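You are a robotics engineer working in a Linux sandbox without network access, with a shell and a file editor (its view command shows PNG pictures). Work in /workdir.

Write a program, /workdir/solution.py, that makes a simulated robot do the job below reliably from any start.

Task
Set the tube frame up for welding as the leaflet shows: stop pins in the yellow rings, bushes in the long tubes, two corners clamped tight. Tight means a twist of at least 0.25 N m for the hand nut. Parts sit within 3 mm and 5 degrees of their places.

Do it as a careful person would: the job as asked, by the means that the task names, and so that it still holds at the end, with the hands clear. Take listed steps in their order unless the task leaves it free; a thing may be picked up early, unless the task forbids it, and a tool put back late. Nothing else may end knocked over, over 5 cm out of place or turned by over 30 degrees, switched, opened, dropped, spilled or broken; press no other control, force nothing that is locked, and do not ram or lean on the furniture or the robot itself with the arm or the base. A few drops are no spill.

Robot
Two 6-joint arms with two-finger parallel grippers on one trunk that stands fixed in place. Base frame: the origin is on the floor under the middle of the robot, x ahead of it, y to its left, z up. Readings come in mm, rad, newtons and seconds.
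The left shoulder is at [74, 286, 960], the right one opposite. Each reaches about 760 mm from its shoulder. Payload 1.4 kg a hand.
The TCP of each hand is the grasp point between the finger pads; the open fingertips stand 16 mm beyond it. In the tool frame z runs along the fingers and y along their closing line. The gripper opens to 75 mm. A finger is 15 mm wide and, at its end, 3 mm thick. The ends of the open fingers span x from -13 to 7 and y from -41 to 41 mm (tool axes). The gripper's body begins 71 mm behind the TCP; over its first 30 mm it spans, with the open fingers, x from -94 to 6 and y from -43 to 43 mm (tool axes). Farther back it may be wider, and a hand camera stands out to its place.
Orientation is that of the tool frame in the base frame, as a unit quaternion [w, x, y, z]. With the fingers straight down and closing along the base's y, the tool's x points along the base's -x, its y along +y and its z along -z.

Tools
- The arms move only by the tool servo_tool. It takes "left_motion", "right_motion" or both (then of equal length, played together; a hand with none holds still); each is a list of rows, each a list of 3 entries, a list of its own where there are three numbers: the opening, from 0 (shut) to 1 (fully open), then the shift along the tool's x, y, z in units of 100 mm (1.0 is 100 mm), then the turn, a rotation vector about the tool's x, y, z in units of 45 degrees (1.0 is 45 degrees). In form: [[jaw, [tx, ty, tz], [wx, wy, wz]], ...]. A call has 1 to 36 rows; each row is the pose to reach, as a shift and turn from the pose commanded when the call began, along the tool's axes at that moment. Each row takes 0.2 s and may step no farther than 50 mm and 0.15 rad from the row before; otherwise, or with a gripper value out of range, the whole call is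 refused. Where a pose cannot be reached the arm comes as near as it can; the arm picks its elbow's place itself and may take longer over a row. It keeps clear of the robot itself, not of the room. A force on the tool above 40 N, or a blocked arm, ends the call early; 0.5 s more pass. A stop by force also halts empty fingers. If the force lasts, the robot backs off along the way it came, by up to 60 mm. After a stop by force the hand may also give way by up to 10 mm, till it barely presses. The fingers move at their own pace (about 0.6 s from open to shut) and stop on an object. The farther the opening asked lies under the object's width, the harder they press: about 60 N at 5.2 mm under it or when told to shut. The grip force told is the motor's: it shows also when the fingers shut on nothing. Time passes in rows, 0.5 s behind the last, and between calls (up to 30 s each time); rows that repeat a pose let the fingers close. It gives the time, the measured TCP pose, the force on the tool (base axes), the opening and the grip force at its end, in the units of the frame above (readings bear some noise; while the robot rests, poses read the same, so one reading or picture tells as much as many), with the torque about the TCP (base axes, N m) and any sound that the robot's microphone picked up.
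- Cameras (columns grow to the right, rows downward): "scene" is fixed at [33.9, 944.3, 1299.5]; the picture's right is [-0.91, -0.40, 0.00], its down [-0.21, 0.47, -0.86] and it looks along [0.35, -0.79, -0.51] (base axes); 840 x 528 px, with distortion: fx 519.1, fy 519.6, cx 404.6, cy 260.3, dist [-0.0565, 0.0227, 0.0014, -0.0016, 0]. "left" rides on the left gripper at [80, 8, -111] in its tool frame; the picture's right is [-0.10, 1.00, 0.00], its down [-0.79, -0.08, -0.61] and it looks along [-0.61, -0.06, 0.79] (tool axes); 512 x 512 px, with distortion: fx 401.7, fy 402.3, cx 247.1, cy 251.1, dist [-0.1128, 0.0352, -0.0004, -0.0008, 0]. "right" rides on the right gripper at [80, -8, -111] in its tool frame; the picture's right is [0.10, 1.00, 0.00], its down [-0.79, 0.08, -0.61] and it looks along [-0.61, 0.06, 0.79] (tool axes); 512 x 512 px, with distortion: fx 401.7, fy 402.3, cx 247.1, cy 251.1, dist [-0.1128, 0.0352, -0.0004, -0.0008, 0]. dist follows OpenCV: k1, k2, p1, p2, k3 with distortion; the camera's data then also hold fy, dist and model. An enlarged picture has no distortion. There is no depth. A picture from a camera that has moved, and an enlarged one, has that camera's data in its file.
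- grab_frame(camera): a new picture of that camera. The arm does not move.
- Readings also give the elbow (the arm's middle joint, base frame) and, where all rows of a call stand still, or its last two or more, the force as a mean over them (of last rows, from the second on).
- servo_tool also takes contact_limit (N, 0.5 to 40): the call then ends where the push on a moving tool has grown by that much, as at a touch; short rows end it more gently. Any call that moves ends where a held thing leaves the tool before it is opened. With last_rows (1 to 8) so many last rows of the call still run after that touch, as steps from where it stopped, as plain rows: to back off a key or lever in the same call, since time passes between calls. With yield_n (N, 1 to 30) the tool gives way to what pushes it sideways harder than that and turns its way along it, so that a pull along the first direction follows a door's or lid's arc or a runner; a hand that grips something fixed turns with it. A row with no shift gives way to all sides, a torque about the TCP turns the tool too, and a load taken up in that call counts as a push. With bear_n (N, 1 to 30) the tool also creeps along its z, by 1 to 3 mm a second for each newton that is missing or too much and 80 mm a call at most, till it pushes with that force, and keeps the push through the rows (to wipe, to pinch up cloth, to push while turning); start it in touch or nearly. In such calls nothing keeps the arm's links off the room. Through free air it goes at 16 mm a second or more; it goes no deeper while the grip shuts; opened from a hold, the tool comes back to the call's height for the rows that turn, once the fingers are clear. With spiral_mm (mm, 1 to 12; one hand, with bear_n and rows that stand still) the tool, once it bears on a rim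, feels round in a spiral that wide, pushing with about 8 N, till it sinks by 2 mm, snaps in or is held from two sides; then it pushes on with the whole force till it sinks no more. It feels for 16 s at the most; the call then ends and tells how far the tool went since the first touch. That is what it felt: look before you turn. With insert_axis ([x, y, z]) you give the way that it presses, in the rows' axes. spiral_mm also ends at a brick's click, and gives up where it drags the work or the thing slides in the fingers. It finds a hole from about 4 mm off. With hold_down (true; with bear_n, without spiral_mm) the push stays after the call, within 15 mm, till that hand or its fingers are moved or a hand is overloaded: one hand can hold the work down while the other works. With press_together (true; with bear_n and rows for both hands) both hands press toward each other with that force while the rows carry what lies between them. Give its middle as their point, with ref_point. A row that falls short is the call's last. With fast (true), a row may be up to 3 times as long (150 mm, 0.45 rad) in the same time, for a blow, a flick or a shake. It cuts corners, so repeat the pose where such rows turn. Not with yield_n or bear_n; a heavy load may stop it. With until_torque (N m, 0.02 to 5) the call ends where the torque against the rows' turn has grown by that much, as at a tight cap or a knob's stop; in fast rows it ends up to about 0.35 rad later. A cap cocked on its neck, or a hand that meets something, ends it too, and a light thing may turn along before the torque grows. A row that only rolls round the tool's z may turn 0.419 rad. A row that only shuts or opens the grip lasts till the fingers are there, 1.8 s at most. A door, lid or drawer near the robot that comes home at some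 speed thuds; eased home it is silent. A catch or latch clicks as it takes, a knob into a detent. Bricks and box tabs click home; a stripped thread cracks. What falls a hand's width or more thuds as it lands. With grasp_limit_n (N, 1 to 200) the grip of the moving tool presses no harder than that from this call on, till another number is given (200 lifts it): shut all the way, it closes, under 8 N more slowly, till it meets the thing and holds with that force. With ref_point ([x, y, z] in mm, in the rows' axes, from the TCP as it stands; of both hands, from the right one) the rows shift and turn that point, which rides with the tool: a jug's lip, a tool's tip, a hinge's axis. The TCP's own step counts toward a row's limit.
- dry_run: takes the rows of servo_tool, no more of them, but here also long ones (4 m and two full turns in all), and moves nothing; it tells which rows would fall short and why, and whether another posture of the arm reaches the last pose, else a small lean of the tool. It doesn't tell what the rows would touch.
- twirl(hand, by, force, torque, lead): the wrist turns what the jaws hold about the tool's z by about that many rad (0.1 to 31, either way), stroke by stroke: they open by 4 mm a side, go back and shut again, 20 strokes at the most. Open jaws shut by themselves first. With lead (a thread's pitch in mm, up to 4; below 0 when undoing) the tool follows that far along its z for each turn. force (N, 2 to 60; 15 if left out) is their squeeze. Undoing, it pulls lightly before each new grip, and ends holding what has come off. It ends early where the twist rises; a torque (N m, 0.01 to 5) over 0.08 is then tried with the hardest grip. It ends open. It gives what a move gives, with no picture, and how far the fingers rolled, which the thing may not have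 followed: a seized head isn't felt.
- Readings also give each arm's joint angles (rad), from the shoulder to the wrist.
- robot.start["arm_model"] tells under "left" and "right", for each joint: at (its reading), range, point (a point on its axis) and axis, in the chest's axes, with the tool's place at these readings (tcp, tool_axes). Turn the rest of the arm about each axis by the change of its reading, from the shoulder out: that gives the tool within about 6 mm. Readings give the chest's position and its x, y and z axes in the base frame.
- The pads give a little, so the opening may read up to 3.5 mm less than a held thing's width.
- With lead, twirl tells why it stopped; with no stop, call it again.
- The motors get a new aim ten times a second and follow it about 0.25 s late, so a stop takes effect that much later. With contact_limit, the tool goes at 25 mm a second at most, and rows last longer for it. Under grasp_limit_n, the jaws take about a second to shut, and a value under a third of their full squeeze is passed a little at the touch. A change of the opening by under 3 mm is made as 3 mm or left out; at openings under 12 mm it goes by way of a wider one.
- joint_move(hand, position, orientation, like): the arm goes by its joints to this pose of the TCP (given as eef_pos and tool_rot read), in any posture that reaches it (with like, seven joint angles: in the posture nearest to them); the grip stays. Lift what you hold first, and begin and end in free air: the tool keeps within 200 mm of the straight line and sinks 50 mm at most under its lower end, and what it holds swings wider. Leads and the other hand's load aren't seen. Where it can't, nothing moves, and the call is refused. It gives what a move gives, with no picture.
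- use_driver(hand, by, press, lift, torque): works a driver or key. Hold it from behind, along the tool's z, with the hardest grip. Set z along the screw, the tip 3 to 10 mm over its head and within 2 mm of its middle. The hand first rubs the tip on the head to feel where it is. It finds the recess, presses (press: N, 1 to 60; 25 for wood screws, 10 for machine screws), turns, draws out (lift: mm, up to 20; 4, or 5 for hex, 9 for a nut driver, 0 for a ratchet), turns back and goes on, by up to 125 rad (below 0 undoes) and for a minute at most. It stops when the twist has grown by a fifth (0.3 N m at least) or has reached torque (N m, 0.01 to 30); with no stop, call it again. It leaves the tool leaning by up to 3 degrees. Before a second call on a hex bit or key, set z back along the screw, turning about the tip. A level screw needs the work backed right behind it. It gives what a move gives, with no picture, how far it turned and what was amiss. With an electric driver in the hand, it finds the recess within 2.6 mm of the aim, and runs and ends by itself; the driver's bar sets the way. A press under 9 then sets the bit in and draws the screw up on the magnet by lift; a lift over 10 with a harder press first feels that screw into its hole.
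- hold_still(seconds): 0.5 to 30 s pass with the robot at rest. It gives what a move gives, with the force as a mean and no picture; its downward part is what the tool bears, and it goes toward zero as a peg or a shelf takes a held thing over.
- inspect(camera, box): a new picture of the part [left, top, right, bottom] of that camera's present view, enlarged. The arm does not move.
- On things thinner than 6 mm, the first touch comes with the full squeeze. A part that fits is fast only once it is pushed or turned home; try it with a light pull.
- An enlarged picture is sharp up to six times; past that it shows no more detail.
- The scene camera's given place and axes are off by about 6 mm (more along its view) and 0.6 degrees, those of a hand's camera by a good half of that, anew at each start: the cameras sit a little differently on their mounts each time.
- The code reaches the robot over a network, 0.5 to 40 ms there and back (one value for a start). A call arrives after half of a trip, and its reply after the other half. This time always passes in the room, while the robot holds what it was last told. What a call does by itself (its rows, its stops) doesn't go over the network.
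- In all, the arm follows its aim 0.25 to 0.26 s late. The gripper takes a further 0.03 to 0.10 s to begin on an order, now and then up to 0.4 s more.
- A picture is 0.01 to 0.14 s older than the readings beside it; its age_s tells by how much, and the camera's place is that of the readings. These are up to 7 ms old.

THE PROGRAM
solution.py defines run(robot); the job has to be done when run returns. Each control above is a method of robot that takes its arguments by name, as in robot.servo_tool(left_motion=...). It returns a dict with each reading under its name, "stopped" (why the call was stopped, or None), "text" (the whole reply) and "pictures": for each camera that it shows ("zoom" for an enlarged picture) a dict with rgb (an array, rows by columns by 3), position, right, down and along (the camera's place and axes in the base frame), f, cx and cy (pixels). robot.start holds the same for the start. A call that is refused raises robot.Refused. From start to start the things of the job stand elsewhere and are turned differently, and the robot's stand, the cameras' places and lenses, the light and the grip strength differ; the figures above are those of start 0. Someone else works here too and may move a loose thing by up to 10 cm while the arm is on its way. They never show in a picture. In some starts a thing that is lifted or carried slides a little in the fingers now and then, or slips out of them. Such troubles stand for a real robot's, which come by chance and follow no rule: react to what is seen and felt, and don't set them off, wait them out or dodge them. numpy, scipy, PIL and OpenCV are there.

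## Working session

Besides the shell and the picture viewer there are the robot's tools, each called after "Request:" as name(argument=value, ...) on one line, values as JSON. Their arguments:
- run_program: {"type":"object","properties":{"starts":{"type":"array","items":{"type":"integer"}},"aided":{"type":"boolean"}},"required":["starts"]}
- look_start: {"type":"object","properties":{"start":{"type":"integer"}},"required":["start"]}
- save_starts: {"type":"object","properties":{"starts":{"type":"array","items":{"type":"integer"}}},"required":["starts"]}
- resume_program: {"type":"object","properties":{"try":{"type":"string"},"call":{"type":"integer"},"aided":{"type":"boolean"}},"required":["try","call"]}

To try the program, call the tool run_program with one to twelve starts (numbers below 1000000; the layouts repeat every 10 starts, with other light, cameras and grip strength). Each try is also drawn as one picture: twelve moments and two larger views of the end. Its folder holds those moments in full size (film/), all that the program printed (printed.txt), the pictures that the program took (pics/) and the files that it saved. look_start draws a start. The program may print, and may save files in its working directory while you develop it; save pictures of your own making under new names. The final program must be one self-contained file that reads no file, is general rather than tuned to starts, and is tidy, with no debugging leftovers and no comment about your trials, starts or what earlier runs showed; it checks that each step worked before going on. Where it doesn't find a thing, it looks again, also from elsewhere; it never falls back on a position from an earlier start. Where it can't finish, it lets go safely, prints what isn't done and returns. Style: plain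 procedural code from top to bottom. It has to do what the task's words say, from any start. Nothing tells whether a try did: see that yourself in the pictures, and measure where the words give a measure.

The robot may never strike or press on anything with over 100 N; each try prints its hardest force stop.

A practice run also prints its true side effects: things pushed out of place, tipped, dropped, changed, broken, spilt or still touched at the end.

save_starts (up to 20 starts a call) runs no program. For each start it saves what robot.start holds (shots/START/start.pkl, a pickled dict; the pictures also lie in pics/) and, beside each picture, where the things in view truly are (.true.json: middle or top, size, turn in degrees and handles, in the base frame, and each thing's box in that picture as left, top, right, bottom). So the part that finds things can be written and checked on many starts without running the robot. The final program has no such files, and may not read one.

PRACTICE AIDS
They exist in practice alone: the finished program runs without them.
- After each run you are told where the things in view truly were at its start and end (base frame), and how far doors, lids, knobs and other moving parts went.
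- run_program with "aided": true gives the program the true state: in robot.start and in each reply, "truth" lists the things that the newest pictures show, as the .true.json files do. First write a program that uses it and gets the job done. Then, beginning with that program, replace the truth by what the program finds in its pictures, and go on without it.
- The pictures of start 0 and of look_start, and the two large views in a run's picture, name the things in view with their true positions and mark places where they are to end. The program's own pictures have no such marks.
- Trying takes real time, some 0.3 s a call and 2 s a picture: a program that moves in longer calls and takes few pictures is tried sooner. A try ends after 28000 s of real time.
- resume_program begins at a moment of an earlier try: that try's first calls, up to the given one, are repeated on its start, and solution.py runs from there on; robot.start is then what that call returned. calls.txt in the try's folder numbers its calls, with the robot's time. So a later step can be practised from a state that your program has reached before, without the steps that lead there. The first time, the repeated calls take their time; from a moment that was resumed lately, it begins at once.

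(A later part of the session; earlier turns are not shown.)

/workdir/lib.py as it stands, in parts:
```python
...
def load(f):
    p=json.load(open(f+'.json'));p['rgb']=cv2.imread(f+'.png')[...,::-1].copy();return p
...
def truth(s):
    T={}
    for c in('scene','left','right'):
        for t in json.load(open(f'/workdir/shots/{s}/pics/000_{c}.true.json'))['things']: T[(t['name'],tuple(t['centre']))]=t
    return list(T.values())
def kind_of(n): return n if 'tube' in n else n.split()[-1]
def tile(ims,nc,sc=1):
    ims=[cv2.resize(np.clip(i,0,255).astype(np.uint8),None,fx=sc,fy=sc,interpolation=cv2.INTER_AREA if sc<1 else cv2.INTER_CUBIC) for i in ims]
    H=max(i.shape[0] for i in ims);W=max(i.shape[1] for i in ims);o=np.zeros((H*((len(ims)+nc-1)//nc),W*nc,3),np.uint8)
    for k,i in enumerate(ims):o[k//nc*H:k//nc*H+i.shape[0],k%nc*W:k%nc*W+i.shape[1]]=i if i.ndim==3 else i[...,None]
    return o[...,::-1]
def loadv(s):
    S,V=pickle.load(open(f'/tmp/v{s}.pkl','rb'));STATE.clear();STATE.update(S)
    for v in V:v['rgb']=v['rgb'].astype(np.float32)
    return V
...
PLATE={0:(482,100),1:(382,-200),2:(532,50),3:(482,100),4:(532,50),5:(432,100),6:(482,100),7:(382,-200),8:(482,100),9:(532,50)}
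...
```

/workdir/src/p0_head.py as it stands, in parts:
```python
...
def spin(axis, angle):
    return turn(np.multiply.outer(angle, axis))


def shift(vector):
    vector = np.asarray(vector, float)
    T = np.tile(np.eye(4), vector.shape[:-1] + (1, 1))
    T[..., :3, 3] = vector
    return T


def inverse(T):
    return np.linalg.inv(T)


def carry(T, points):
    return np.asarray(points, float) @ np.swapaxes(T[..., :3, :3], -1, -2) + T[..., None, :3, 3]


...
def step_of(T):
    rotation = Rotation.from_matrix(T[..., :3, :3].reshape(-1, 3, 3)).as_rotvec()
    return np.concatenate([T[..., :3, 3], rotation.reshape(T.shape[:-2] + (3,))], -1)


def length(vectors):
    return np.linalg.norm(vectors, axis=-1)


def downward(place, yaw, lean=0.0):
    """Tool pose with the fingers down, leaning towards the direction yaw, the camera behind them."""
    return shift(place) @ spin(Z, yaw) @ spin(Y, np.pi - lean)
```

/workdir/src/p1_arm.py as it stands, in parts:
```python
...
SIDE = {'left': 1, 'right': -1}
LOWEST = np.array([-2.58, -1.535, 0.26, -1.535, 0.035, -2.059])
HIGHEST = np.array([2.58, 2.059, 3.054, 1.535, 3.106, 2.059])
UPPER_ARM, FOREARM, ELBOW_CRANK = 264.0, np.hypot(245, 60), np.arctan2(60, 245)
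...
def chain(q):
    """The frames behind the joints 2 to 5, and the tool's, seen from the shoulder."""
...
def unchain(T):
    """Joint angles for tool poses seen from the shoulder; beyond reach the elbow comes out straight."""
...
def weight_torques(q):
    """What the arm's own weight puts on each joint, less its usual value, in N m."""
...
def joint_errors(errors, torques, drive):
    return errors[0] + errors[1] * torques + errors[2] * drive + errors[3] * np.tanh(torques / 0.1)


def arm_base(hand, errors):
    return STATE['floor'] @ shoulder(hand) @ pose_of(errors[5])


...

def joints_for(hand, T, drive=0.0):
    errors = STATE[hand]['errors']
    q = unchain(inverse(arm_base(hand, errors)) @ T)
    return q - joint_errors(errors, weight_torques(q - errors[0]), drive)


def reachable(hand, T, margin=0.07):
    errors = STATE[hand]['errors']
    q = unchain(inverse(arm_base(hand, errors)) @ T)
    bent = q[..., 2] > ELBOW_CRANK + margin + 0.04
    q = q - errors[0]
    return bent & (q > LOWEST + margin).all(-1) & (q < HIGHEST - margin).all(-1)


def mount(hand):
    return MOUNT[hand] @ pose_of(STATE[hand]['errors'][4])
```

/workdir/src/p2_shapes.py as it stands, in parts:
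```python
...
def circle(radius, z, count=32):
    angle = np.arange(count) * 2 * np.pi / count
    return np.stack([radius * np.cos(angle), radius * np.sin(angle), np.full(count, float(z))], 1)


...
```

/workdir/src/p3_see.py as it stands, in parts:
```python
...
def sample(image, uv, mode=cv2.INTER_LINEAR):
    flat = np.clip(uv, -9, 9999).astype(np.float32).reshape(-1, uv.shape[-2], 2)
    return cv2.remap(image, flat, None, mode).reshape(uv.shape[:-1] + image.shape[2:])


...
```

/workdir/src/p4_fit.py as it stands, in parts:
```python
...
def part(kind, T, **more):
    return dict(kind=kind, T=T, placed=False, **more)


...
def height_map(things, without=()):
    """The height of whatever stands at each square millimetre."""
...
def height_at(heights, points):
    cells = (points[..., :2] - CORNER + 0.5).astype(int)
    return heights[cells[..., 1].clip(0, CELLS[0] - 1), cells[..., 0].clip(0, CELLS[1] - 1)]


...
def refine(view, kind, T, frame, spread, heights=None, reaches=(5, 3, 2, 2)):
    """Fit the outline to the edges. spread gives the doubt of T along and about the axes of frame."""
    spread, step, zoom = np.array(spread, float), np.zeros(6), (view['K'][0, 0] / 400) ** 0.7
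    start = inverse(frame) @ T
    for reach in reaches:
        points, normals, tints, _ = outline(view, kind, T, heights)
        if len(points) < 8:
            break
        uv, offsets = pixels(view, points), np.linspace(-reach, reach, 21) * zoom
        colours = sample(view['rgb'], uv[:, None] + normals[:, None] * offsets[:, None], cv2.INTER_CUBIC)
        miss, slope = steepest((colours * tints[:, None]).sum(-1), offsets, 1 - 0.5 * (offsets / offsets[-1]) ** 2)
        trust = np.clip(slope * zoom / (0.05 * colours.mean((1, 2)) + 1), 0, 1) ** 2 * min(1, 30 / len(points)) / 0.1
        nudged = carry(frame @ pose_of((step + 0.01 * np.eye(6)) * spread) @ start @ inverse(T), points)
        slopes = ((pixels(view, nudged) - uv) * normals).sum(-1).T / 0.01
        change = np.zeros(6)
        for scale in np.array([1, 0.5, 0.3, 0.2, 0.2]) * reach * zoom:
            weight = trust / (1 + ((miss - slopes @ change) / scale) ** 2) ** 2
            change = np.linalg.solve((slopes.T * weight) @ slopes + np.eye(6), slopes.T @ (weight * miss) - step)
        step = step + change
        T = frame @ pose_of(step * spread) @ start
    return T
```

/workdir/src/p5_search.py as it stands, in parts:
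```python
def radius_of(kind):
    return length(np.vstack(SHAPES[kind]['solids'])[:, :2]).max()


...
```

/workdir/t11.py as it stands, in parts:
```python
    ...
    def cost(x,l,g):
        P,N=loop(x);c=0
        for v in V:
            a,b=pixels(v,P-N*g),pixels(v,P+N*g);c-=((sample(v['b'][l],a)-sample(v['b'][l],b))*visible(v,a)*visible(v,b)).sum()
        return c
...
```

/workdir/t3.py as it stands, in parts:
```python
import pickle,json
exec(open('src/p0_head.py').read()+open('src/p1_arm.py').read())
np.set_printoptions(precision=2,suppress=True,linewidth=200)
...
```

```bash
cd /workdir; cat lib.py; cat kin.py; cat t5.py; cat t12.py; cat exp_head.py
```

```text
import pickle,json,glob,time,sys,os
for _f in sorted(glob.glob('/workdir/src/p*.py')): exec(compile(open(_f).read(),_f,'exec'))
np.set_printoptions(precision=2,suppress=True,linewidth=220)
def tcp(r,h):
    w,x,y,z=r[h+'_tool_rot'];T=shift(r[h+'_eef_pos']);T[:3,:3]=Rotation.from_quat([x,y,z,w]).as_matrix();return T
def mk(p,R):
    T=shift(p);T[:3,:3]=R;return T
def load(f):
    p=json.load(open(f+'.json'));p['rgb']=cv2.imread(f+'.png')[...,::-1].copy();return p
def readcam(p):
    R=np.stack([p['right'],p['down'],p['along']],1);u,_,v=np.linalg.svd(R);return mk(p['position'],u@v)
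def truth(s):
    T={}
    for c in('scene','left','right'):
        for t in json.load(open(f'/workdir/shots/{s}/pics/000_{c}.true.json'))['things']: T[(t['name'],tuple(t['centre']))]=t
    return list(T.values())
def kind_of(n): return n if 'tube' in n else n.split()[-1]
def tile(ims,nc,sc=1):
    ims=[cv2.resize(np.clip(i,0,255).astype(np.uint8),None,fx=sc,fy=sc,interpolation=cv2.INTER_AREA if sc<1 else cv2.INTER_CUBIC) for i in ims]
    H=max(i.shape[0] for i in ims);W=max(i.shape[1] for i in ims);o=np.zeros((H*((len(ims)+nc-1)//nc),W*nc,3),np.uint8)
    for k,i in enumerate(ims):o[k//nc*H:k//nc*H+i.shape[0],k%nc*W:k%nc*W+i.shape[1]]=i if i.ndim==3 else i[...,None]
    return o[...,::-1]
def loadv(s):
    S,V=pickle.load(open(f'/tmp/v{s}.pkl','rb'));STATE.clear();STATE.update(S)
    for v in V:v['rgb']=v['rgb'].astype(np.float32)
    return V
def mosaic(V,z,x0=-420,x1=420,y0=-760,y1=760,cell=1.5,best=True):
    xs=np.arange(x1,x0,-cell);ys=np.arange(y1,y0,-cell);P=np.stack(np.broadcast_arrays(xs[:,None],ys[None],z+0.),-1);acc=0;W=0
    for v in V:
        uv=pixels(v,P);d=P-v['camera'][:3,3];w=visible(v,uv)*(-d[...,2]/length(d))**(12 if best else 1)*(d@v['camera'][:3,2]>0)
        acc=acc+w[...,None]*sample(v['rgb'],uv);W=W+w
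    return acc/np.maximum(W,1e-12)[...,None]
PLATE={0:(482,100),1:(382,-200),2:(532,50),3:(482,100),4:(532,50),5:(432,100),6:(482,100),7:(382,-200),8:(482,100),9:(532,50)}
def draw(v,kind,T,heights=None,im=None,sc=1,col=(0,255,0)):
    p,n,t,_=outline(v,kind,T,heights)
    for a in pixels(v,p): cv2.circle(im,tuple(np.round(((a+.5)*sc-.5)*16).astype(int)),12,col,-1,cv2.LINE_AA,4)
def crop(v,kind,T,heights=None,size=150,mm=None):
    c=pixels(v,T[None,:3,3])[0];r=v['K'][0,0]*(mm or np.abs(np.vstack(SHAPES[kind]['solids'])).max()*1.3+8)/length(T[:3,3]-v['camera'][:3,3]);s=size/2/r
    M=np.array([[s,0,size/2-s*c[0]],[0,s,size/2-s*c[1]]]);im=np.clip(255*(np.maximum(cv2.warpAffine(v['rgb'],M,(size,size),flags=cv2.INTER_CUBIC),0)/255)**.7,0,255).astype(np.uint8)
    p,n,t,_=outline(v,kind,T,heights)
    for a in pixels(v,p): cv2.circle(im,tuple(np.round((M@[*a,1])*16).astype(int).tolist()),10,(0,255,0),-1,cv2.LINE_AA,4)
    return im
def fileview(f,h='right',width=75):
    p=load(f);return make_view(h,p,unchain(inverse(shoulder(h))@readcam(p)@inverse(MOUNT[h])),0.,width)
def snap_to(v,k,T0,H=None,r=12,gap=3.):
    p,n,ti,_=outline(v,k,T0,H);d=np.stack(np.meshgrid(np.arange(-r,r+.1,1.),np.arange(-r,r+.1,1.),[0]),-1).reshape(-1,3)
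    return shift(d[contrast(v,pixels(v,p+d[:,None]),n,ti,gap).mean(1).argmax()])@T0
import numpy as np
from scipy.spatial.transform import Rotation as Rot
LO=np.array([-2.58,-1.535,0.26,-1.535,0.035,-2.059]);HI=np.array([2.58,2.059,3.054,1.535,3.106,2.059])
SIDE={'left':1,'right':-1}
def rot(v): return Rot.from_rotvec(v).as_matrix()
def canon(hand,q7):
    q=np.array(q7,float)[[0,1,3,4,5,6]]
    if hand=='left':
        q[0]=-q[0];q[4]=np.pi-q[4];q[5]=-q[5]
    return q
def fk(hand,q,frames=False):
    R=rot([0,0,q[0]]);p=np.array([60,300*SIDE[hand],960.]);pts=[p];ax=[R[:,2]]
    p=p+R@[20,0,0];pts.append(p);ax.append(R[:,1]);R=R@rot([0,q[1],0])
    p=p+R@[0,0,264];pts.append(p);ax.append(R[:,1]);R=R@rot([0,q[2]-np.pi/2,0])
    p=p+R@[245,0,60];pts.append(p);ax.append(R[:,1]);R=R@rot([0,q[3]-np.pi/2,0])
    p=p+R@[0,0,-74];pts.append(p);ax.append(-R[:,0]);R=R@rot([np.pi/2-q[4],0,0])
    pts.append(p);ax.append(-R[:,2]);R=R@rot([0,0,-q[5]])@np.diag([-1,1,-1])
    p=p+R@[44,0,166.3]
    return (p,R,np.array(pts),np.array(ax)) if frames else (p,R)
def ik(hand,p,R):
    """p (...,3), R (...,3,3) -> q (...,6), slack in mm of stretch"""
    x,z=R[...,0],R[...,2]
    w=p-44*x-166.3*z-[60,300*SIDE[hand],960]
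    q1=np.arctan2(w[...,1],w[...,0]);c,s=np.cos(q1),np.sin(q1)
    zr,zn,zz=z[...,0]*c+z[...,1]*s,-z[...,0]*s+z[...,1]*c,z[...,2]
    pitch=np.arctan2(zr,-zz)
    q5=np.pi/2-np.arcsin(np.clip(zn,-1,1))
    a=np.stack([np.cos(pitch)*c,np.cos(pitch)*s,np.sin(pitch)],-1)
    q6=np.arctan2((R[...,1]*a).sum(-1),-(x*a).sum(-1))
    r=np.hypot(w[...,0],w[...,1])-20-74*np.sin(pitch);h=w[...,2]+74*np.cos(pitch)
    d=np.hypot(r,h);L=np.hypot(245,60)
    b=np.arccos(np.clip((d*d-264**2-L*L)/(2*264*L),-1,1))
    q2=np.arctan2(r,h)-np.arctan2(L*np.sin(b),264+L*np.cos(b))
    q3=b+np.arctan2(60,245)
    q4=np.pi-pitch-q2-q3
    return np.stack([q1,q2,q3,q4,q5,q6],-1),264+L-d
if __name__=='__main__':
    import pickle
    np.set_printoptions(precision=3,suppress=True,linewidth=200)
    S=pickle.load(open('shots/0/start.pkl','rb'))
    for h in SIDE:
        q=canon(h,S[h+'_joint angles']);p,R=fk(h,q);print(q,p,S[h+'_eef_pos'],ik(h,p,R))
        q=np.array([.3,.5,1,.7,1.2,.9]);print(ik(h,*fk(h,q)))
    # straight-down reach
    for z in [750,790,820,850,880,920,960]:
        out=[]
        for yaw in [0,45,90,115]:
            best=0
            for r in range(250,700,2):
                R=rot([0,0,np.radians(yaw)])@np.diag([-1,1,-1])
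                q,sl=ik('right',np.array([60+r,-300,z]),R)
                if sl>2 and (q>LO).all() and (q<HI).all(): best=r
            out.append(best)
        print(z,out)
    for tilt in [10,20,30,40,50]:
      for z in [760,800,850,900]:
        out=[]
        for yaw in [0,20,40,60,80,100,120,140,160,180]:
          for sg in [1,-1]:
            best=0
            R=rot([0,0,np.radians(yaw)])@rot([0,-sg*np.radians(tilt),0])@np.diag([-1,1,-1])
            rs=np.arange(200,800,2.)
            q,sl=ik('right',np.stack([60+rs,-300+0*rs,z+0*rs],1),R)
            ok=(sl>2)&(q>LO).all(1)&(q<HI).all(1)
            out.append(int(rs[ok].max()) if ok.any() else 0)
        print('tilt',tilt,'z',z,'camlow',out[::2],'camhigh',out[1::2])
from lib import *
for s in range(10):
    t0=time.time();C,D=pickle.load(open(f'runs/006_start{s}/data.pkl','rb'));STATE.clear();STATE['floor']=shift([0,0,-770])
    for h in SIDE: STATE[h]=dict(errors=ERROR_MEAN.copy(),sightings=[])
    V=[]
    for d in D:
        if d['tag'][:3]=='rep':continue
        h=d['h'];d['pic']['rgb']=cv2.imdecode(d['pic']['rgb'],1);q=unchain(inverse(shoulder(h))@tcp(d['r'],h));qc=unchain(inverse(shoulder(h))@mk(*d['cmd']))
        V.append(make_view(h,d['pic'],q,np.tanh((qc-q)/.003),d['r'][h+'_width']));V[-1]['tag']=d['tag']
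    m=rough_plate([v for v in V if v['tag']=='survey']);STATE['floor']=shift(-m)@STATE['floor']
    for h in SIDE:
        ok=learn_errors(h,[v for v in V if v['hand']==h]);e=STATE[h]['errors']
        print(s,h,ok,len(STATE[h]['sightings']),'%.2f'%calibrate(h),m[:2],(shoulder(h)@inverse(arm_base(h,e)))[:3,3],e[5,3:]/DEG,e[0]/DEG,e[4,:3])
    for v in V: v['rgb']=v['rgb'].astype(np.float16)
    pickle.dump((STATE,V),open(f'/tmp/v{s}.pkl','wb'));print(time.time()-t0)
from lib import *
ims=[]
for s in map(int,sys.argv[1:]):
    t0=time.time();V=[v for v in loadv(s) if v['tag']=='survey'];th=find_leaflet(V);print('--',s,'leaflet',th[0]['T'][:3,3],np.degrees(np.arctan2(th[0]['T'][1,0],th[0]['T'][0,0])).round(1),round(th[0]['score'],2))
    TR=truth(s)
    for k,n in(('rack',1),('long tube',2),('short tube',2),('bar',2),('nut',2),('bush',2),('washer',2),('pin',8)):
        f=discover(V,k,n,th);th+=f;tr=[t for t in TR if kind_of(t['name'])==k];o=[]
        for p in f:
            c=p['T'][:3,3]+[*PLATE[s],776];t=min(tr,key=lambda t:length(t['centre']-c)) if tr else None
            e=length(t['centre']-c) if t else 99
            o.append('%.2f:%s%s'%(p['score'],'%.0f'%e if e<20 else str(p['T'][:3,3].round()),'' if p['T'][2,2]>.9 else 'L%.1f'%p['T'][2,2])+('!' if e<20 and (t['tilt']>5)!=(p['T'][2,2]<.9) else ''))
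        print(k[:5],'MISSING' if len(f)<n else '',' '.join(o),end=' | ')
    print('%.0fs'%(time.time()-t0));pickle.dump(th,open(f'/tmp/th{s}.pkl','wb'))
import time, pickle
def quat(R):
    x,y,z,w=Rot.from_matrix(R).as_quat(); return [w,x,y,z]
def unquat(q): return Rot.from_quat([q[1],q[2],q[3],q[0]]).as_matrix()
def down(yaw,tilt=0,side=0): return rot([0,0,np.radians(yaw)])@rot([np.radians(side),0,0])@rot([0,-np.radians(tilt),0])@np.diag([-1.,1,-1])
cmd={};data=[];last={};G={}
def goq(h,q,jaw=1,hold=0,nmin=1,**kw):
    p0,R0=cmd[h];q0=ik(h,p0,R0)[0]
    for n in range(nmin,37):
        P=[(p0,R0)]+[fk(h,q0+(q-q0)*k/n) for k in range(1,n+1)]
        if all(np.linalg.norm(a[0]-b[0])<48 and Rot.from_matrix(a[1].T@b[1]).magnitude()<.145 for a,b in zip(P,P[1:])):break
    P+=[P[-1]]*hold
    rows=[[jaw,(R0.T@(p-p0)/100).tolist(),(Rot.from_matrix(R0.T@R).as_rotvec()/(np.pi/4)).tolist()] for p,R in P[1:]]
    r=G['robot'].servo_tool(**{h+'_motion':rows},**kw);cmd[h]=P[-1];last[h]=r
    if r['stopped']:print(r['text'])
    return r
def jm(h,p,R):
    last[h]=G['robot'].joint_move(hand=h,position=list(map(float,p)),orientation=quat(R));cmd[h]=(np.array(p,float),R)
def snap(h,tag):
    r=G['robot'].grab_frame(camera=h)
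    data.append(dict(h=h,tag=tag,cmd=cmd[h],pic=r['pictures'][h],r=last[h]))
def qread(h): return ik(h,np.array(last[h][h+'_eef_pos']),unquat(last[h][h+'_tool_rot']))[0]
np.set_printoptions(precision=2,suppress=True,linewidth=200)
def play(h,qs,jaw=1,**kw):
    p0,R0=cmd[h];P=[fk(h,q) for q in qs]
    rows=[[jaw,(R0.T@(p-p0)/100).tolist(),(Rot.from_matrix(R0.T@R).as_rotvec()/(np.pi/4)).tolist()] for p,R in P]
    r=G['robot'].servo_tool(**{h+'_motion':rows},**kw);cmd[h]=P[-1];last[h]=r
    if r['stopped']:print(r['text'])
    return r
def ease(h,q,jaw=1,nmin=4):
    q0=ik(h,*cmd[h])[0]
    for n in range(nmin,36):
        s=np.linspace(0,1,n+1);s=s*s*(3-2*s);qs=[q0+(q-q0)*k for k in s];P=[fk(h,a) for a in qs]
        if all(np.linalg.norm(a[0]-b[0])<49 and Rot.from_matrix(a[1].T@b[1]).magnitude()<.148 for a,b in zip(P,P[1:])) and abs(np.diff(qs,axis=0)).max()<.17:break
    else:
        ease(h,(q+q0)/2,jaw);return ease(h,q,jaw)
    return play(h,qs[1:]+[q],jaw)
```

View /workdir/start0/pics/000_scene.png

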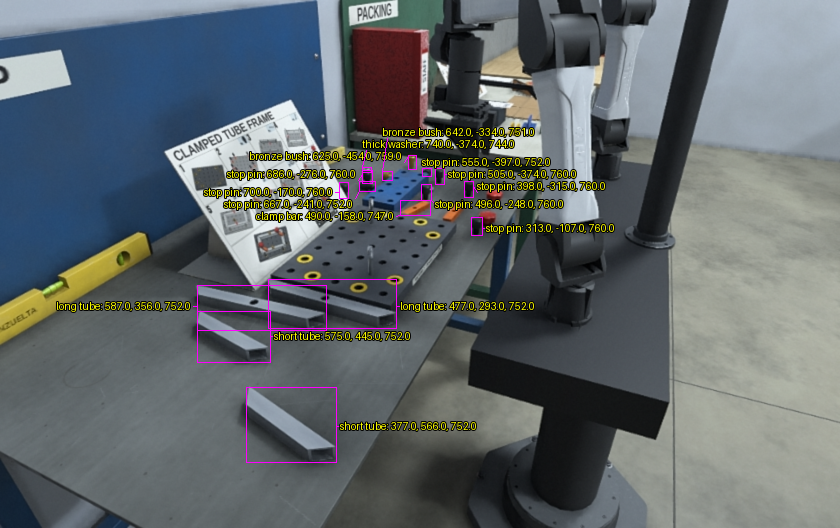

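```bash
cd /workdir; cat solution.py | tail -60; python3 -c "
from lib import *
for s in range(10):
    print('L',s,PLATE[s])
    o=[]
    for t in sorted(truth(s),key=lambda t:t['name']):
        c=np.array(t['centre'])-[*PLATE[s],776]
        o.append('%s(%d,%d,%d%s)'%(kind_of(t['name'])[:5],*c,(' y%d'%t.get('yaw',t.get('turn',0)) if kind_of(t['name']) in('long tube','short tube','bar') or t['tilt']>5 else '')+(' t%d'%t['tilt'] if t['tilt']>5 else '')))
    print(' '.join(o))
print(truth(0)[0])
"; ls runs | head -50; ls pics | head -50
```

```text
    if r['stopped']:print(r['text'])
    return r
def jm(h,p,R):
    last[h]=G['robot'].joint_move(hand=h,position=list(map(float,p)),orientation=quat(R));cmd[h]=(np.array(p,float),R)
def snap(h,tag):
    r=G['robot'].grab_frame(camera=h)
    data.append(dict(h=h,tag=tag,cmd=cmd[h],pic=r['pictures'][h],r=last[h]))
def qread(h): return ik(h,np.array(last[h][h+'_eef_pos']),unquat(last[h][h+'_tool_rot']))[0]
np.set_printoptions(precision=2,suppress=True,linewidth=200)
def play(h,qs,jaw=1,**kw):
    p0,R0=cmd[h];P=[fk(h,q) for q in qs]
    rows=[[jaw,(R0.T@(p-p0)/100).tolist(),(Rot.from_matrix(R0.T@R).as_rotvec()/(np.pi/4)).tolist()] for p,R in P]
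    r=G['robot'].servo_tool(**{h+'_motion':rows},**kw);cmd[h]=P[-1];last[h]=r
    if r['stopped']:print(r['text'])
    return r
def ease(h,q,jaw=1,nmin=4):
    q0=ik(h,*cmd[h])[0]
    for n in range(nmin,36):
        s=np.linspace(0,1,n+1);s=s*s*(3-2*s);qs=[q0+(q-q0)*k for k in s];P=[fk(h,a) for a in qs]
        if all(np.linalg.norm(a[0]-b[0])<49 and Rot.from_matrix(a[1].T@b[1]).magnitude()<.148 for a,b in zip(P,P[1:])) and abs(np.diff(qs,axis=0)).max()<.17:break
    else:
        ease(h,(q+q0)/2,jaw);return ease(h,q,jaw)
    return play(h,qs[1:]+[q],jaw)

import cv2
def run(robot):
    G['robot']=robot
    def polar(h,az,r,z,tilt):
        a=np.radians(az);return np.array([60+r*np.cos(a),300*SIDE[h]+r*np.sin(a),z]),down(az,tilt)
    for h in SIDE: jm(h,*polar(h,20*SIDE[h],260,1000,0))
    sc=robot.start['pictures']['scene'];c=np.array(sc['position']);Rc=np.stack([sc['right'],sc['down'],sc['along']],1)
    def zoom(cam,pic,P,rad):
        c=np.array(pic['position']);Rc=np.stack([pic['right'],pic['down'],pic['along']],1)
        Y=(P-c)@Rc;u=pic['cx']+pic['f']*Y[0]/Y[2];v=pic['cy']+pic['f']*Y[1]/Y[2];r=pic['f']*rad/Y[2]
        H,W=pic['rgb'].shape[:2]
        try: robot.inspect(camera=cam,box=[int(max(0,u-r)),int(max(0,v-r)),int(min(W,u+r)),int(min(H,v+r))])
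        except Exception as e: print(e)
    P=np.array([450,600,1040.]);v=(c-(P+[0,0,70]));v/=np.linalg.norm(v)
    zt=-np.cross(np.cross(v,[-.75,-.45,.7]),v);zt/=np.linalg.norm(zt);w=np.cross(zt,v)
    for name,x in(('x',v),('y',w),('-y',-w),('-x',-v),('d',(v+w)/2**.5),('d2',(v-w)/2**.5)):
        R=np.stack([x,np.cross(zt,x),zt],1);q,sl=ik('left',P,R)
        ok=sl>0 and (q>LO).all() and (q<HI).all();print(name,q,sl,ok)
        if not ok: continue
        ease('left',q,1);print(last['left']['left_eef_pos'],last['left']['left_tool_rot']);zoom('scene',sc,P-70*zt-10*x,125)
        play('left',[q]*4,.32);zoom('scene',sc,P-70*zt-10*x,125)
    ease('left',ik('left',*polar('left',40,260,1000,0))[0])

    for T in [(302,-163,755),(398,-315,760),(625,-454,759)]:
        T=np.array(T,float);az=np.degrees(np.arctan2(T[1]+300,T[0]-60));u=np.array([np.cos(np.radians(az)),np.sin(np.radians(az)),0])
        for tilt,up,out in((48,62,15),(-5,70,70)):
            R=down(az,tilt);p=T+[0,0,up]+out*u*(-1 if tilt>0 else 1)
            q,sl=ik('right',p,R);ok=sl>0 and (q>LO).all() and (q<HI).all();print(T,tilt,ok)
            if not ok: continue
            ease('right',ik('right',*polar('right',az,330,960,20))[0]);ease('right',q)
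            pic=robot.grab_frame(camera='right')['pictures']['right'];zoom('right',pic,T,45)
    ease('right',ik('right',*polar('right',0,380,960,20))[0])
    q=ik('right',*polar('right',10,200,960,0))[0]
    ease('right',q)
    for w in(75,60,45,34,24,12,0):
        r=play('right',[q]*4,w/75);print(r['right_width']);robot.grab_frame(camera='right')
L 0 (482, 100)
bush(143,-554,-17) bush(160,-434,-25 y84 t79) bar(8,-258,-29 y-106) long (-5,193,-24 y0) long (105,256,-24 y5) short(-105,466,-24 y-14) short(93,345,-24 y-11) pin(-169,-207,-16) pin(218,-270,-16) pin(23,-474,-16) pin(14,-348,-16) pin(204,-376,-16) pin(-84,-415,-16) pin(73,-497,-24 y-180 t90) pin(185,-341,-24 y90 t90) washe(258,-474,-32)
L 1 (382, -200)
bush(215,-365,-17) bush(-81,-197,-17) bar(53,-553,-29 y-110) long (32,291,-24 y180) long (-2,220,-24 y-5) short(58,513,-24 y-137) short(118,367,-24 y-21) pin(159,68,-16) pin(-166,-125,-16) pin(-136,-405,-16) pin(-22,-316,-16) pin(11,-461,-16) pin(163,-494,-16) pin(-72,-342,-16) pin(15,-330,-24 y111 t90) washe(-45,-519,-32)
L 2 (532, 50)
bush(5,-417,-17) bush(-12,-325,-17) bar(39,-552,-29 y-80) long (57,280,-24 y179) long (-26,226,-24 y-5) short(126,424,-24 y-177) short(-101,383,-24 y34) pin(-23,-190,-16) pin(-192,-267,-16) pin(-42,-371,-16) pin(-91,-354,-16) pin(-51,-438,-16) pin(168,-374,-16) pin(250,-454,-24 y-12 t90) pin(-68,-268,-16) washe(-59,-497,-32)
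L 3 (482, 100)
bush(273,-377,-17) bush(215,-514,-17) bar(232,-289,-29 y-99) long (-23,291,-24 y-179) long (44,215,-24 y2) short(69,497,-24 y-61) short(-115,346,-24 y0) pin(-34,-457,-16) pin(28,-403,-16) pin(192,-95,-24 y-41 t90) pin(170,-194,-16) pin(-171,-322,-16) pin(52,-495,-24 y87 t90) pin(215,-462,-16) pin(-123,-309,-16) washe(160,-139,-32)
L 4 (532, 50)
bush(-31,-369,-17) bush(-57,-441,-17) bar(61,-516,-29 y178) long (-10,295,-24 y-178) long (-40,242,-24 y-3) short(86,480,-24 y142) short(37,378,-24 y177) pin(-201,-160,-16) pin(-75,-202,-16) pin(199,-265,-16) pin(-30,-276,-16) pin(-151,-235,-16) pin(-141,-368,-16) pin(193,-348,-16) pin(209,-445,-16) washe(-175,-354,-32)
L 5 (432, 100)
bush(-137,-393,-17) bush(60,-201,-25 y151 t79) bar(-162,-143,-29 y114) long (-26,298,-24 y-178) long (-27,198,-24 y-1) short(-72,524,-24 y68) short(-107,388,-24 y14) pin(17,-318,-16) pin(-99,-477,-16) pin(-87,-335,-16) pin(201,-287,-16) pin(67,-339,-5) pin(61,-540,-16) pin(14,-239,-16) pin(-151,-267,-16) washe(-24,-398,-32)
L 6 (482, 100)
bush(58,-535,-17) bush(-186,-200,-17) bar(-160,-109,-29 y-88) long (37,306,-24 y175) long (42,217,-24 y2) short(42,523,-24 y81) short(-27,378,-24 y-5) pin(156,-37,-16) pin(72,-198,-16) pin(-90,-313,-16) pin(-97,-396,-16) pin(-67,-232,-16) pin(-31,-388,-16) pin(168,-295,-16) pin(176,-519,-16) washe(-62,-475,-32)
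L 7 (382, -200)
bush(204,-275,-17) bush(-126,-274,-17) bar(15,-246,-29 y79) long (22,510,-24 y176) long (19,230,-24 y8) short(12,429,-24 y-172) short(140,339,-24 y-156) pin(-135,-194,-16) pin(-26,-461,-16) pin(152,-137,-16) pin(132,-514,-16) pin(180,-336,-16) pin(-90,-333,-16) pin(77,-519,-16) pin(-91,-403,-16) washe(269,-378,-32)
L 8 (482, 100)
bush(271,-498,-17) bush(-54,-317,-17) bar(-9,-297,-29 y-87) long (117,295,-24 y-179) long (-82,222,-24 y172) short(65,481,-24 y-53) short(-108,371,-24 y0) pin(-110,-356,-16) pin(-57,-202,-16) pin(-168,-275,-16) pin(-35,-481,-16) pin(-79,-402,-16) pin(-181,-441,-16) pin(32,-381,-16) pin(215,-344,-16) washe(-164,-486,-32)
L 9 (532, 50)
bush(148,-128,-17) bush(80,-561,-17) bar(224,-398,-29 y6) long (0,309,-24 y-5) long (12,221,-24 y-7) short(39,460,-24 y-76) short(-134,471,-24 y90) pin(-12,-508,-16) pin(-36,-239,-16) pin(-43,-462,-16) pin(-60,-402,-16) pin(-190,-192,-16) pin(63,-511,-16) pin(83,-192,-16) pin(4,-425,-24 y90 t90) washe(-161,-327,-32)
{'name': 'stop pin', 'centre': [313.0, -107.0, 760.0], 'size': [24.0, 24.0, 41.0], 'yaw': 51.0, 'tilt': 0, 'foot_top_z': [740.0, 781.0]}
002_start2
003_start0
004_start0
004_start1
004_start10
004_start11
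005_start0
006_start0
006_start1
006_start2
006_start3
006_start4
006_start5
006_start6
006_start7
006_start8
006_start9
007_start0
008_start0
m1.png
m2.png
sv2.png
sv5.png
```

```bash
cd /workdir; python3 - <<'E'
s=open('src/p1_arm.py').read()
a=s.index('def joints_for');b=s.index('def mount')
s=s[:a]+'''def joints_for(hand, T, drive=0.0):
    errors = STATE[hand]['errors']
    q = unchain(inverse(arm_base(hand, errors)) @ T)
    return q - joint_errors(errors, weight_torques(q - errors[0]), drive)


def strain(hand, T):
    """What a tool pose costs: nothing well within the joints' ranges, more towards their ends, infinite beyond."""
    errors = STATE[hand]['errors']
    q = unchain(inverse(arm_base(hand, errors)) @ T) - errors[0]
    slack = np.minimum(np.minimum(q - LOWEST, HIGHEST - q).min(-1), (q[..., 2] - ELBOW_CRANK) / 3)
    return np.where(slack > 0.06, (np.maximum(0, 0.22 - slack) / 0.12) ** 2, np.inf)


def slopes(q):
    """How the tool moves along and about its own axes with each joint."""
    return step_of(inverse(chain(q)[-1]) @ chain(q + 1e-5 * np.eye(6))[-1]).T / 1e-5


'''+s[b:]
open('src/p1_arm.py','w').write(s)
s=open('src/p4_fit.py').read()
s=s.replace("slopes = ((pixels","effect = ((pixels").replace("slopes @ change","effect @ change").replace("(slopes.T * weight) @ slopes + np.eye(6), slopes.T @","(effect.T * weight) @ effect + np.eye(6), effect.T @")
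open('src/p4_fit.py','w').write(s)
s=open('src/p3_see.py').read()
s=s.replace('''    flat = np.clip(uv, -9, 9999).astype(np.float32).reshape(-1, uv.shape[-2], 2)
''','''    if not uv.size:
        return np.zeros(uv.shape[:-1] + image.shape[2:])
    flat = np.clip(uv, -9, 9999).astype(np.float32).reshape(-1, uv.shape[-2], 2)
''')
open('src/p3_see.py','w').write(s)
E
cat > src/p6_plan.py <<'E'


# ---------------------------------------------------------------- choosing grasps

PAD = np.array([-1.0, 0, 8])
# Width between the fingers, height of the fingertips in the part's frame, and places along the part.
GRIPS = {'pin': (24, 2.0, [0]), 'bush': (24, 6.5, [0]), 'washer': (26, -3.0, [0]), 'nut': (38.5, -7.0, [0]),
         'bar': (22, -4.5, [0, 15, -15, 32, -32]), 'short tube': (25, -8.5, [0, 15, -15, 30, -30]),
         'long tube': (25, -8.5, [0, 15, -15, 30, -30, 50, -50])}
# From roomy to tight: how far each finger opens, the margin kept round it, and the cost.
ROOMS = [(8, 7, 0.0), (5, 4, 0.5), (3, 2, 2.0)]
BODY = np.vstack([box(np.linspace(-95, 8, 7), np.linspace(-43, 43, 6), (-70, -93)),
                  box((30, 55), (-12, 12), (-118,)), box((79, 103), (-20, 0, 20), (-113, -137))]
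                 + [circle(32, z, 8) - 44 * X for z in (-120, -150, -180)])


def finger_points(width, gap):
    rows = []
    for z in (16, 12, 8, 1, -6, -14, -23, -32, -43, -55, -68):
        back, thick = (np.interp(-z, -FINGER[:, 0], FINGER[:, column]) for column in (1, 2))
        sides = np.outer([1, -1], [width / 2 + 1, width / 2 + gap + thick]).ravel()
        rows.append(box(np.linspace(back, 7, int((7 - back) / 13) + 2), sides, (z,)))
    return np.vstack(rows)


def part_points(kind):
    """Points all over the part's surface."""
    corners = np.vstack(SHAPES[kind]['solids'])
    if len(corners) > 8:
        return corners[::4]
    return np.linspace(corners[corners[:, 0] > 0], corners[corners[:, 0] > 0] * [-1, 1, 1], 25).reshape(-1, 3)


def widen(heights, margin):
    return cv2.dilate(heights, cv2.getStructuringElement(cv2.MORPH_ELLIPSE, (2 * margin + 1,) * 2))


def overlap(heights, tools, points, margins):
    """How far each tool pose has to rise for the points to keep their margins above the heights."""
    points = carry(tools, points)
    return (height_at(heights, points) + margins - points[..., 2]).max(-1)


def surroundings(without=()):
    heights = height_map(STATE['things'], without)
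    return {margin: widen(heights, margin) for margin in (0, 2, 4, 7, 12)}


def room_for(tools, width, maps):
    """For each tool pose the first of ROOMS that the hand has there, or their number for none."""
    rooms = np.full(len(tools), len(ROOMS))
    for index, (gap, margin, _) in list(enumerate(ROOMS))[::-1]:
        tried = np.flatnonzero(rooms == index + 1)
        fingers = finger_points(width, gap)
        clear = overlap(maps[margin], tools[tried], fingers, 1 + (16 - fingers[:, 2]) * margin / 100) < 0
        clear &= overlap(maps[12 if margin > 2 else 7], tools[tried], BODY, 2 + margin) < 0
        rooms[tried[clear]] = index
    return rooms


def grasps_of(kind):
    """Tool poses in the part's frame, and what each costs."""
    _, lowest, places = GRIPS[kind]
    leans = np.arange(-180, 180, 10) if 'shank' in SHAPES[kind] else np.r_[-50:50:10, 45, 50, 54]
    tips = np.array([(7, 0, 16), (-5, 0, 16), (-13, 0, 9), (-20, 0, 1)]) - PAD
    grasps, costs = [], []
    for yaw, place, lean in itertools.product([0, np.pi][:1 + ('tube' in kind)], places, leans * DEG):
        slope = np.clip(lean, -0.8, 0.8)
        depth = (tips @ [np.sin(slope), 0, np.cos(slope)]).max()
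        grasps.append(downward([place, 0, lowest + depth], yaw, lean) @ shift(-PAD))
        costs.append((place / 30) ** 2)
    return np.array(grasps), np.array(costs)


def stances(kind, T, may_roll=True):
    """Poses in which the part may be taken from T or left there, and what each costs."""
    period = SHAPES[kind]['period']
    if period < 180:
        return T @ spin(Z, np.arange(0, 360, 10) * DEG), np.zeros(36)
    rolls = np.array([0, 6, -6, 12, -12, 18, -18, 24, -24][:9 if may_roll else 1])
    edges = -np.c_[0 * rolls, np.sign(rolls) * GRIPS[kind][0] / 2, 0 * rolls + SHAPES[kind]['rests'][0][1]]
    rolled = shift(edges) @ spin(X, rolls * DEG) @ shift(-edges)
    poses = (T @ spin(Z, np.arange(0, 360, period) * DEG))[:, None] @ rolled
    return poses.reshape(-1, 4, 4), np.tile(abs(rolls) / 7, len(poses))


def chances(kind, poses, costs, grasps, maps):
    """For each hand and grasp: the least cost of holding the part in one of the poses, that pose and the room."""
    tools = poses[:, None] @ grasps
    costs = costs[:, None] + (np.arccos(np.clip(-tools[..., 2, 2], -1, 1)) / (40 * DEG)) ** 2
    if 'shank' in SHAPES[kind] and abs(poses[0, 2, 2]) < 0.5:
        costs = costs + (tools[..., 2, 1] / 0.25) ** 2
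    tried = costs < 7
    totals, rooms = np.full((2,) + costs.shape, np.inf), np.full(costs.shape, len(ROOMS))
    for total, hand in zip(totals, SIDE):
        total[tried] = costs[tried] + np.maximum(strain(hand, tools[tried]), strain(hand, shift(45 * Z) @ tools[tried]))
    tried = np.isfinite(totals).any(0)
    rooms[tried] = room_for(tools[tried], GRIPS[kind][0], maps)
    totals += np.array([cost for _, _, cost in ROOMS] + [np.inf])[rooms]
    best = totals.argmin(1)
    return totals.min(1), poses[best], rooms[best, np.arange(len(grasps))]


def resting_places(thing, maps):
    """Free places where the part can be put down on its way: plain holes, the plate's top and the table."""
    kind, shape, places = thing['kind'], SHAPES[thing['kind']], []
    rests, flat = shape['rests'][:1], -widen(-maps[0], 4)
    if 'shank' in shape:
        places = [shift(hole + (rests[0][1] - shape['shank']) * Z) for hole in GRID[~RINGED]
                  if height_at(maps[12], hole + circle(12, 0, 8)).max() < 1]
        rests = [] if thing['T'][2, 2] > 0.9 else shape['rests'][1:2]
    for (roll, middle), x, y in itertools.product(rests, range(-175, 176, 50), range(-475, 476, 50)):
        support = height_at(maps[0], np.array([x, y]))
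        if support in (TABLE, 0) and cv2.pointPolygonTest(STATE['table'], (x, y), True) > 0:
            for yaw in np.arange(0, shape['period'] or 360 * (roll > 0), 30) if radius_of(kind) > 40 or roll else [0]:
                T = shift([x, y, support + middle]) @ spin(Z, yaw * DEG) @ spin(X, roll * DEG)
                points = carry(T, part_points(kind))
                if height_at(maps[12], points).max() <= support <= height_at(flat, points).min():
                    places.append(T)
    return places


def plan_move(thing, goals, thorough=True):
    """The first move on the cheapest way of the part to one of the goals, or None."""
    kind, maps = thing['kind'], surroundings([thing])
    grasps, grasp_costs = grasps_of(kind)
    poses, costs = stances(kind, thing['T'])
    if kind == 'nut':
        costs = costs + np.array([0, 0.3, 1.5, np.inf, 1.5, 0.3] * 6)
    take, taken, take_rooms = chances(kind, poses, costs, grasps, maps)
    take = take + grasp_costs
    places = list(goals)
    options = [chances(kind, *stances(kind, T), grasps, maps) for T in places]
    leave = np.array([option[0] for option in options])
    if thorough and np.isfinite(take).any() and (take + leave).min() > 3.5:
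        places += resting_places(thing, maps)
        options += [chances(kind, *stances(kind, T, False), grasps, maps) for T in places[len(goals):]]
        at = np.array([option[0] for option in options])
        leave = np.concatenate([leave, np.inf + at[len(goals):]])
        for _ in range(3):
            onward = 2.5 + (at + grasp_costs + leave.min(0)).min((1, 2))
            leave[len(goals):] = (at + onward[:, None, None])[len(goals):]
    detours = np.array([length(T[:3, 3] - thing['T'][:3, 3]) / 2000 for T in places])
    totals = take + leave + detours[:, None, None]
    place, side, grasp = np.unravel_index(totals.argmin(), totals.shape)
    if not np.isfinite(totals.min()):
        return None
    _, left, leave_rooms = options[place]
    return dict(cost=totals.min(), hand=list(SIDE)[side], grasp=grasps[grasp], final=place < len(goals),
                place=places[place], taken=taken[side, grasp], left=left[side, grasp],
                gaps=[ROOMS[rooms[side, grasp]][0] for rooms in (take_rooms, leave_rooms)])
E
cat > t20.py <<'E'
from lib import *
def world(s):
    loadv(s);th=pickle.load(open(f'/tmp/th{s}.pkl','rb'));TR=truth(s);out=[t for t in th if t['kind'] not in('pin','bush')]
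    for t in TR:
        k=kind_of(t['name']);c=np.array(t['centre'])-[*PLATE[s],776]
        if k in('pin','bush'):
            T=shift(c)
            if t['tilt']>5:
                f=min([p for p in th if p['kind']==k],key=lambda p:length(p['T'][:3,3]-c));T[:3,:3]=f['T'][:3,:3]
            T[2,3]+=.5*(k=='pin' and t['tilt']<5)
            out.append(part(k,T))
    out=[t for t in out if t['kind']!='washer' or t['score']>.85]
    STATE['things']=out
    pts=np.vstack([t['T'][:2,3] for t in out]+[box((-127,127),(-177,177),(0,))[:,:2]]).astype(np.float32)
    STATE['table']=cv2.convexHull(pts)
    return out
GO={'pin':[shift(h+1.5*Z) for h in GRID[RINGED]],'long tube':[shift([75*s,0,12.5])@spin(Z,-s*np.pi/2) for s in(1,-1)],
'short tube':[shift([0,125*s,12.5])@spin(Z,(1-s)*np.pi/2) for s in(1,-1)],'bush':[shift([75*s,0,21]) for s in(1,-1)],
'bar':[shift(p+32*Z)@spin(Z,np.pi/4) for p in STUDS],'washer':[shift(p+43.5*Z) for p in STUDS],'nut':[shift(p+75*Z) for p in STUDS]}
def desc(m):
    f=lambda T:'%d/%d'%(np.degrees(np.arccos(-(T@m['grasp'])[2,2]))*-np.sign((T@m['grasp'])[2,0]+1e-6),np.degrees(np.arcsin((T@m['grasp'])[2,1])))
    return '%s%.1f[%s>%s g%s%s]'%(m['hand'][0],m['cost'],f(m['taken']),f(m['left']),'%d%d'%tuple(m['gaps']),'' if m['final'] else ' via%d,%d'%tuple(m['place'][:2,3]))
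if __name__=='__main__':
  for s in map(int,sys.argv[1:]):
    th=world(s);t0=time.time();print('== L',s)
    for k,goals in GO.items():
        goals=list(goals);o=[]
        while goals:
            loose=[t for t in th if t['kind']==k and not t['placed']]
            ms=[(plan_move(t,goals,False),t) for t in loose];ms=[m for m in ms if m[0] and m[0]['cost']<3.5]
            if not ms: ms=[(plan_move(t,goals),t) for t in loose];ms=[m for m in ms if m[0]]
            if not ms: o.append('STUCK'+str([t['T'][:2,3].round().tolist() for t in loose]));[th.append(part(k,g)) for g in goals];break
            m,t=min(ms,key=lambda m:m[0]['cost']);o.append(desc(m));t['T']=m['place']
            if m['final']: t['placed']=True;goals=[g for g in goals if g is not m['place']]
            if len(o)>24:break
        print(' ',k,' '.join(o))
    print('%.0fs'%(time.time()-t0))
E
ls /tmp/th*.pkl; python3 t20.py 0 1 2
```

```text
/tmp/th0.pkl
/tmp/th1.pkl
/tmp/th2.pkl
/tmp/th3.pkl
/tmp/th4.pkl
/tmp/th5.pkl
/tmp/th6.pkl
/tmp/th7.pkl
/tmp/th8.pkl
/tmp/th9.pkl
== L 0
  pin l0.1[0/0>0/0 g88] r0.1[0/0>0/0 g88] r0.7[-19/0>-19/0 g88] r2.2[29/0>29/0 g88] r2.7[39/0>40/0 g85] r5.5[40/0>40/0 g58 via-50,-100] l0.1[0/0>0/0 g88] STUCK[[218.0, -270.0], [185.0, -341.0]]
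  long tube l0.7[20/0>20/0 g88] STUCK[[-2.0, 192.0]]
  short tube l0.7[20/0>20/0 g88] l2.5[0/0>0/0 g88 via-75,425] l0.2[0/0>0/0 g88]
  bush r1.7[29/0>29/0 g88] r6.7[30/0>31/0 g88 via-25,-425] r2.3[-29/0>50/0 g88]
  bar r1.7[30/0>29/0 g85] r2.4[39/0>40/0 g88]
  washer r1.3[30/0>29/0 g88] STUCK[]
  nut l0.3[-9/0>-9/0 g88] r1.4[29/0>29/0 g88]
11s
== L 1
  pin r0.0[0/0>0/0 g88] r0.1[0/0>0/0 g88] r0.1[0/0>0/0 g88] r0.1[0/0>0/0 g88] r0.3[0/0>0/0 g88] r0.3[0/0>0/0 g88] r0.4[9/0>9/0 g88] r2.3[40/0>40/0 g88]
  long tube r0.1[0/0>0/0 g88] r0.7[20/0>20/0 g88]
  short tube l0.3[10/0>9/0 g88] l2.7[0/0>0/0 g88 via25,225] r0.3[9/0>9/0 g88]
  bush r0.1[0/0>0/0 g88] r1.6[29/0>29/0 g88]
  bar r0.5[-10/0>-9/0 g88] r2.4[-11/-6>-9/0 g88]
  washer STUCK[]
  nut r0.1[0/0>0/0 g88] STUCK[]
9s
== L 2
  pin r0.1[0/0>0/0 g88] r0.1[0/0>0/0 g88] r0.7[20/0>20/0 g88] r1.4[29/0>29/0 g88] r2.6[40/0>40/0 g85] r3.4[50/0>50/0 g88] r3.2[0/0>0/0 g58 via-100,-50] l0.2[-9/0>-9/0 g88] STUCK[[250.0, -454.0]]
  long tube l0.1[0/0>0/0 g88] l3.2[30/0>32/12 g88]
  short tube l2.1[30/0>29/0 g85] l2.3[40/0>40/0 g88]
  bush r0.3[-9/0>-9/0 g88] r2.7[40/0>40/0 g88]
  bar r1.8[30/0>29/0 g85] r2.6[40/0>40/0 g88]
  washer r1.3[29/0>29/0 g88] STUCK[]
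  nut l0.1[0/0>0/0 g88] r1.3[30/0>29/0 g88]
8s
```

```bash
cd /workdir; (python3 t20.py 3 4 5 6 > /tmp/a.txt &  python3 t20.py 7 8 9 > /tmp/b.txt; wait); cat /tmp/a.txt /tmp/b.txt | sed -E 's/[lr][01]\.[0-9]\[[^]]*g88\]/./g'; python3 - <<'E'
from t20 import *
ims=[]
for s in range(10):
    th=world(s);H=height_map(th);im=np.clip((H+36)*3+60*(H>-36),0,255)[150:1450,200:850].T[::-1,::-1].copy()
    im=cv2.resize(im,None,fx=.5,fy=.5,interpolation=cv2.INTER_AREA);cv2.putText(im,str(s),(5,25),0,1,255,2);ims.append(im)
cv2.imwrite('/tmp/m.png',tile(ims,2))
E
```

```text
== L 3
  pin . . . . r2.3[40/0>40/0 g88] r4.0[50/0>50/0 g85] r5.4[9/0>9/0 g88 via-75,-25] l2.7[-39/0>50/0 g88] STUCK[[192.0, -95.0]]
  long tube . .
  short tube . l2.8[15/-12>9/0 g88]
  bush r2.3[40/0>40/0 g88] STUCK[[273.0, -377.0]]
  bar r1.4[19/0>20/0 g85] STUCK[[237.0, -290.0]]
  washer . STUCK[]
  nut . .
13s
== L 4
  pin . . . . r2.7[40/0>40/0 g85] r3.5[50/0>50/0 g88] r7.9[50/0>50/0 g38 via-50,-50] . STUCK[[209.0, -445.0]]
  long tube . l3.4[30/0>32/12 g88]
  short tube . l6.2[32/12>29/0 g88 via-175,-75] .
  bush . r3.1[40/0>40/0 g88]
  bar r1.7[30/0>29/0 g85] r2.6[39/0>40/0 g88]
  washer . STUCK[]
  nut . r4.5[39/0>40/0 g38]
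9s
== L 5
  pin . . . . . r3.0[40/0>40/0 g85] r2.7[0/0>0/0 g88 via-100,-150] . r2.7[0/0>0/0 g88 via-100,-150] .
  long tube . l3.9[-11/-11>0/0 g38]
  short tube . l2.5[0/0>0/0 g88 via-75,475] .
  bush . STUCK[[60.0, -201.0]]
  bar r1.1[19/0>20/0 g85] l1.3[10/0>9/0 g55]
  washer . STUCK[]
  nut . l2.1[0/0>0/0 g58]
11s
== L 6
  pin . . . . l2.1[40/0>40/0 g88] r2.6[40/0>40/0 g85] l3.5[50/0>50/0 g88] r4.7[40/0>40/0 g88 via-100,-150] .
  long tube . .
  short tube . l3.7[30/0>29/0 g88 via25,425] .
  bush . r3.3[40/0>40/0 g88]
  bar l0.9[0/0>0/0 g58] STUCK[[184.0, -181.0]]
  washer . STUCK[]
  nut . .
9s
== L 7
  pin . . . . . . . .
  long tube . l2.6[0/0>0/0 g88 via-25,275] .
  short tube . l2.7[0/0>0/0 g88 via25,275] .
  bush . .
  bar . STUCK[[336.0, -339.0]]
  washer r2.6[40/0>40/0 g88] STUCK[]
  nut . .
11s
== L 8
  pin . . . . r1.9[29/0>29/0 g85] r2.7[0/0>0/0 g88 via-100,-150] . l3.6[50/0>50/0 g88] r4.7[40/0>40/0 g88 via0,-100] .
  long tube . l3.0[20/0>20/0 g88 via75,325] .
  short tube . .
  bush . r4.0[50/0>50/0 g88]
  bar r1.4[20/0>20/0 g85] r2.6[40/0>40/0 g88]
  washer . STUCK[]
  nut . .
11s
== L 9
  pin . . . . r2.7[40/0>40/0 g85] r3.5[50/0>50/0 g88] r5.4[9/0>9/0 g88 via-75,-25] l2.7[-39/0>50/0 g88] r8.0[40/0>40/0 g38 via0,-100] .
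  long tube . l4.2[0/0>-17/-18 g85]
  short tube . l2.3[40/0>40/0 g88]
  bush . r5.1[40/0>40/0 g38]
  bar . r5.1[40/-6>40/0 g88]
  washer . r2.3[39/0>40/0 g88]
  nut . STUCK[[253.0, -229.0]]
12s
```

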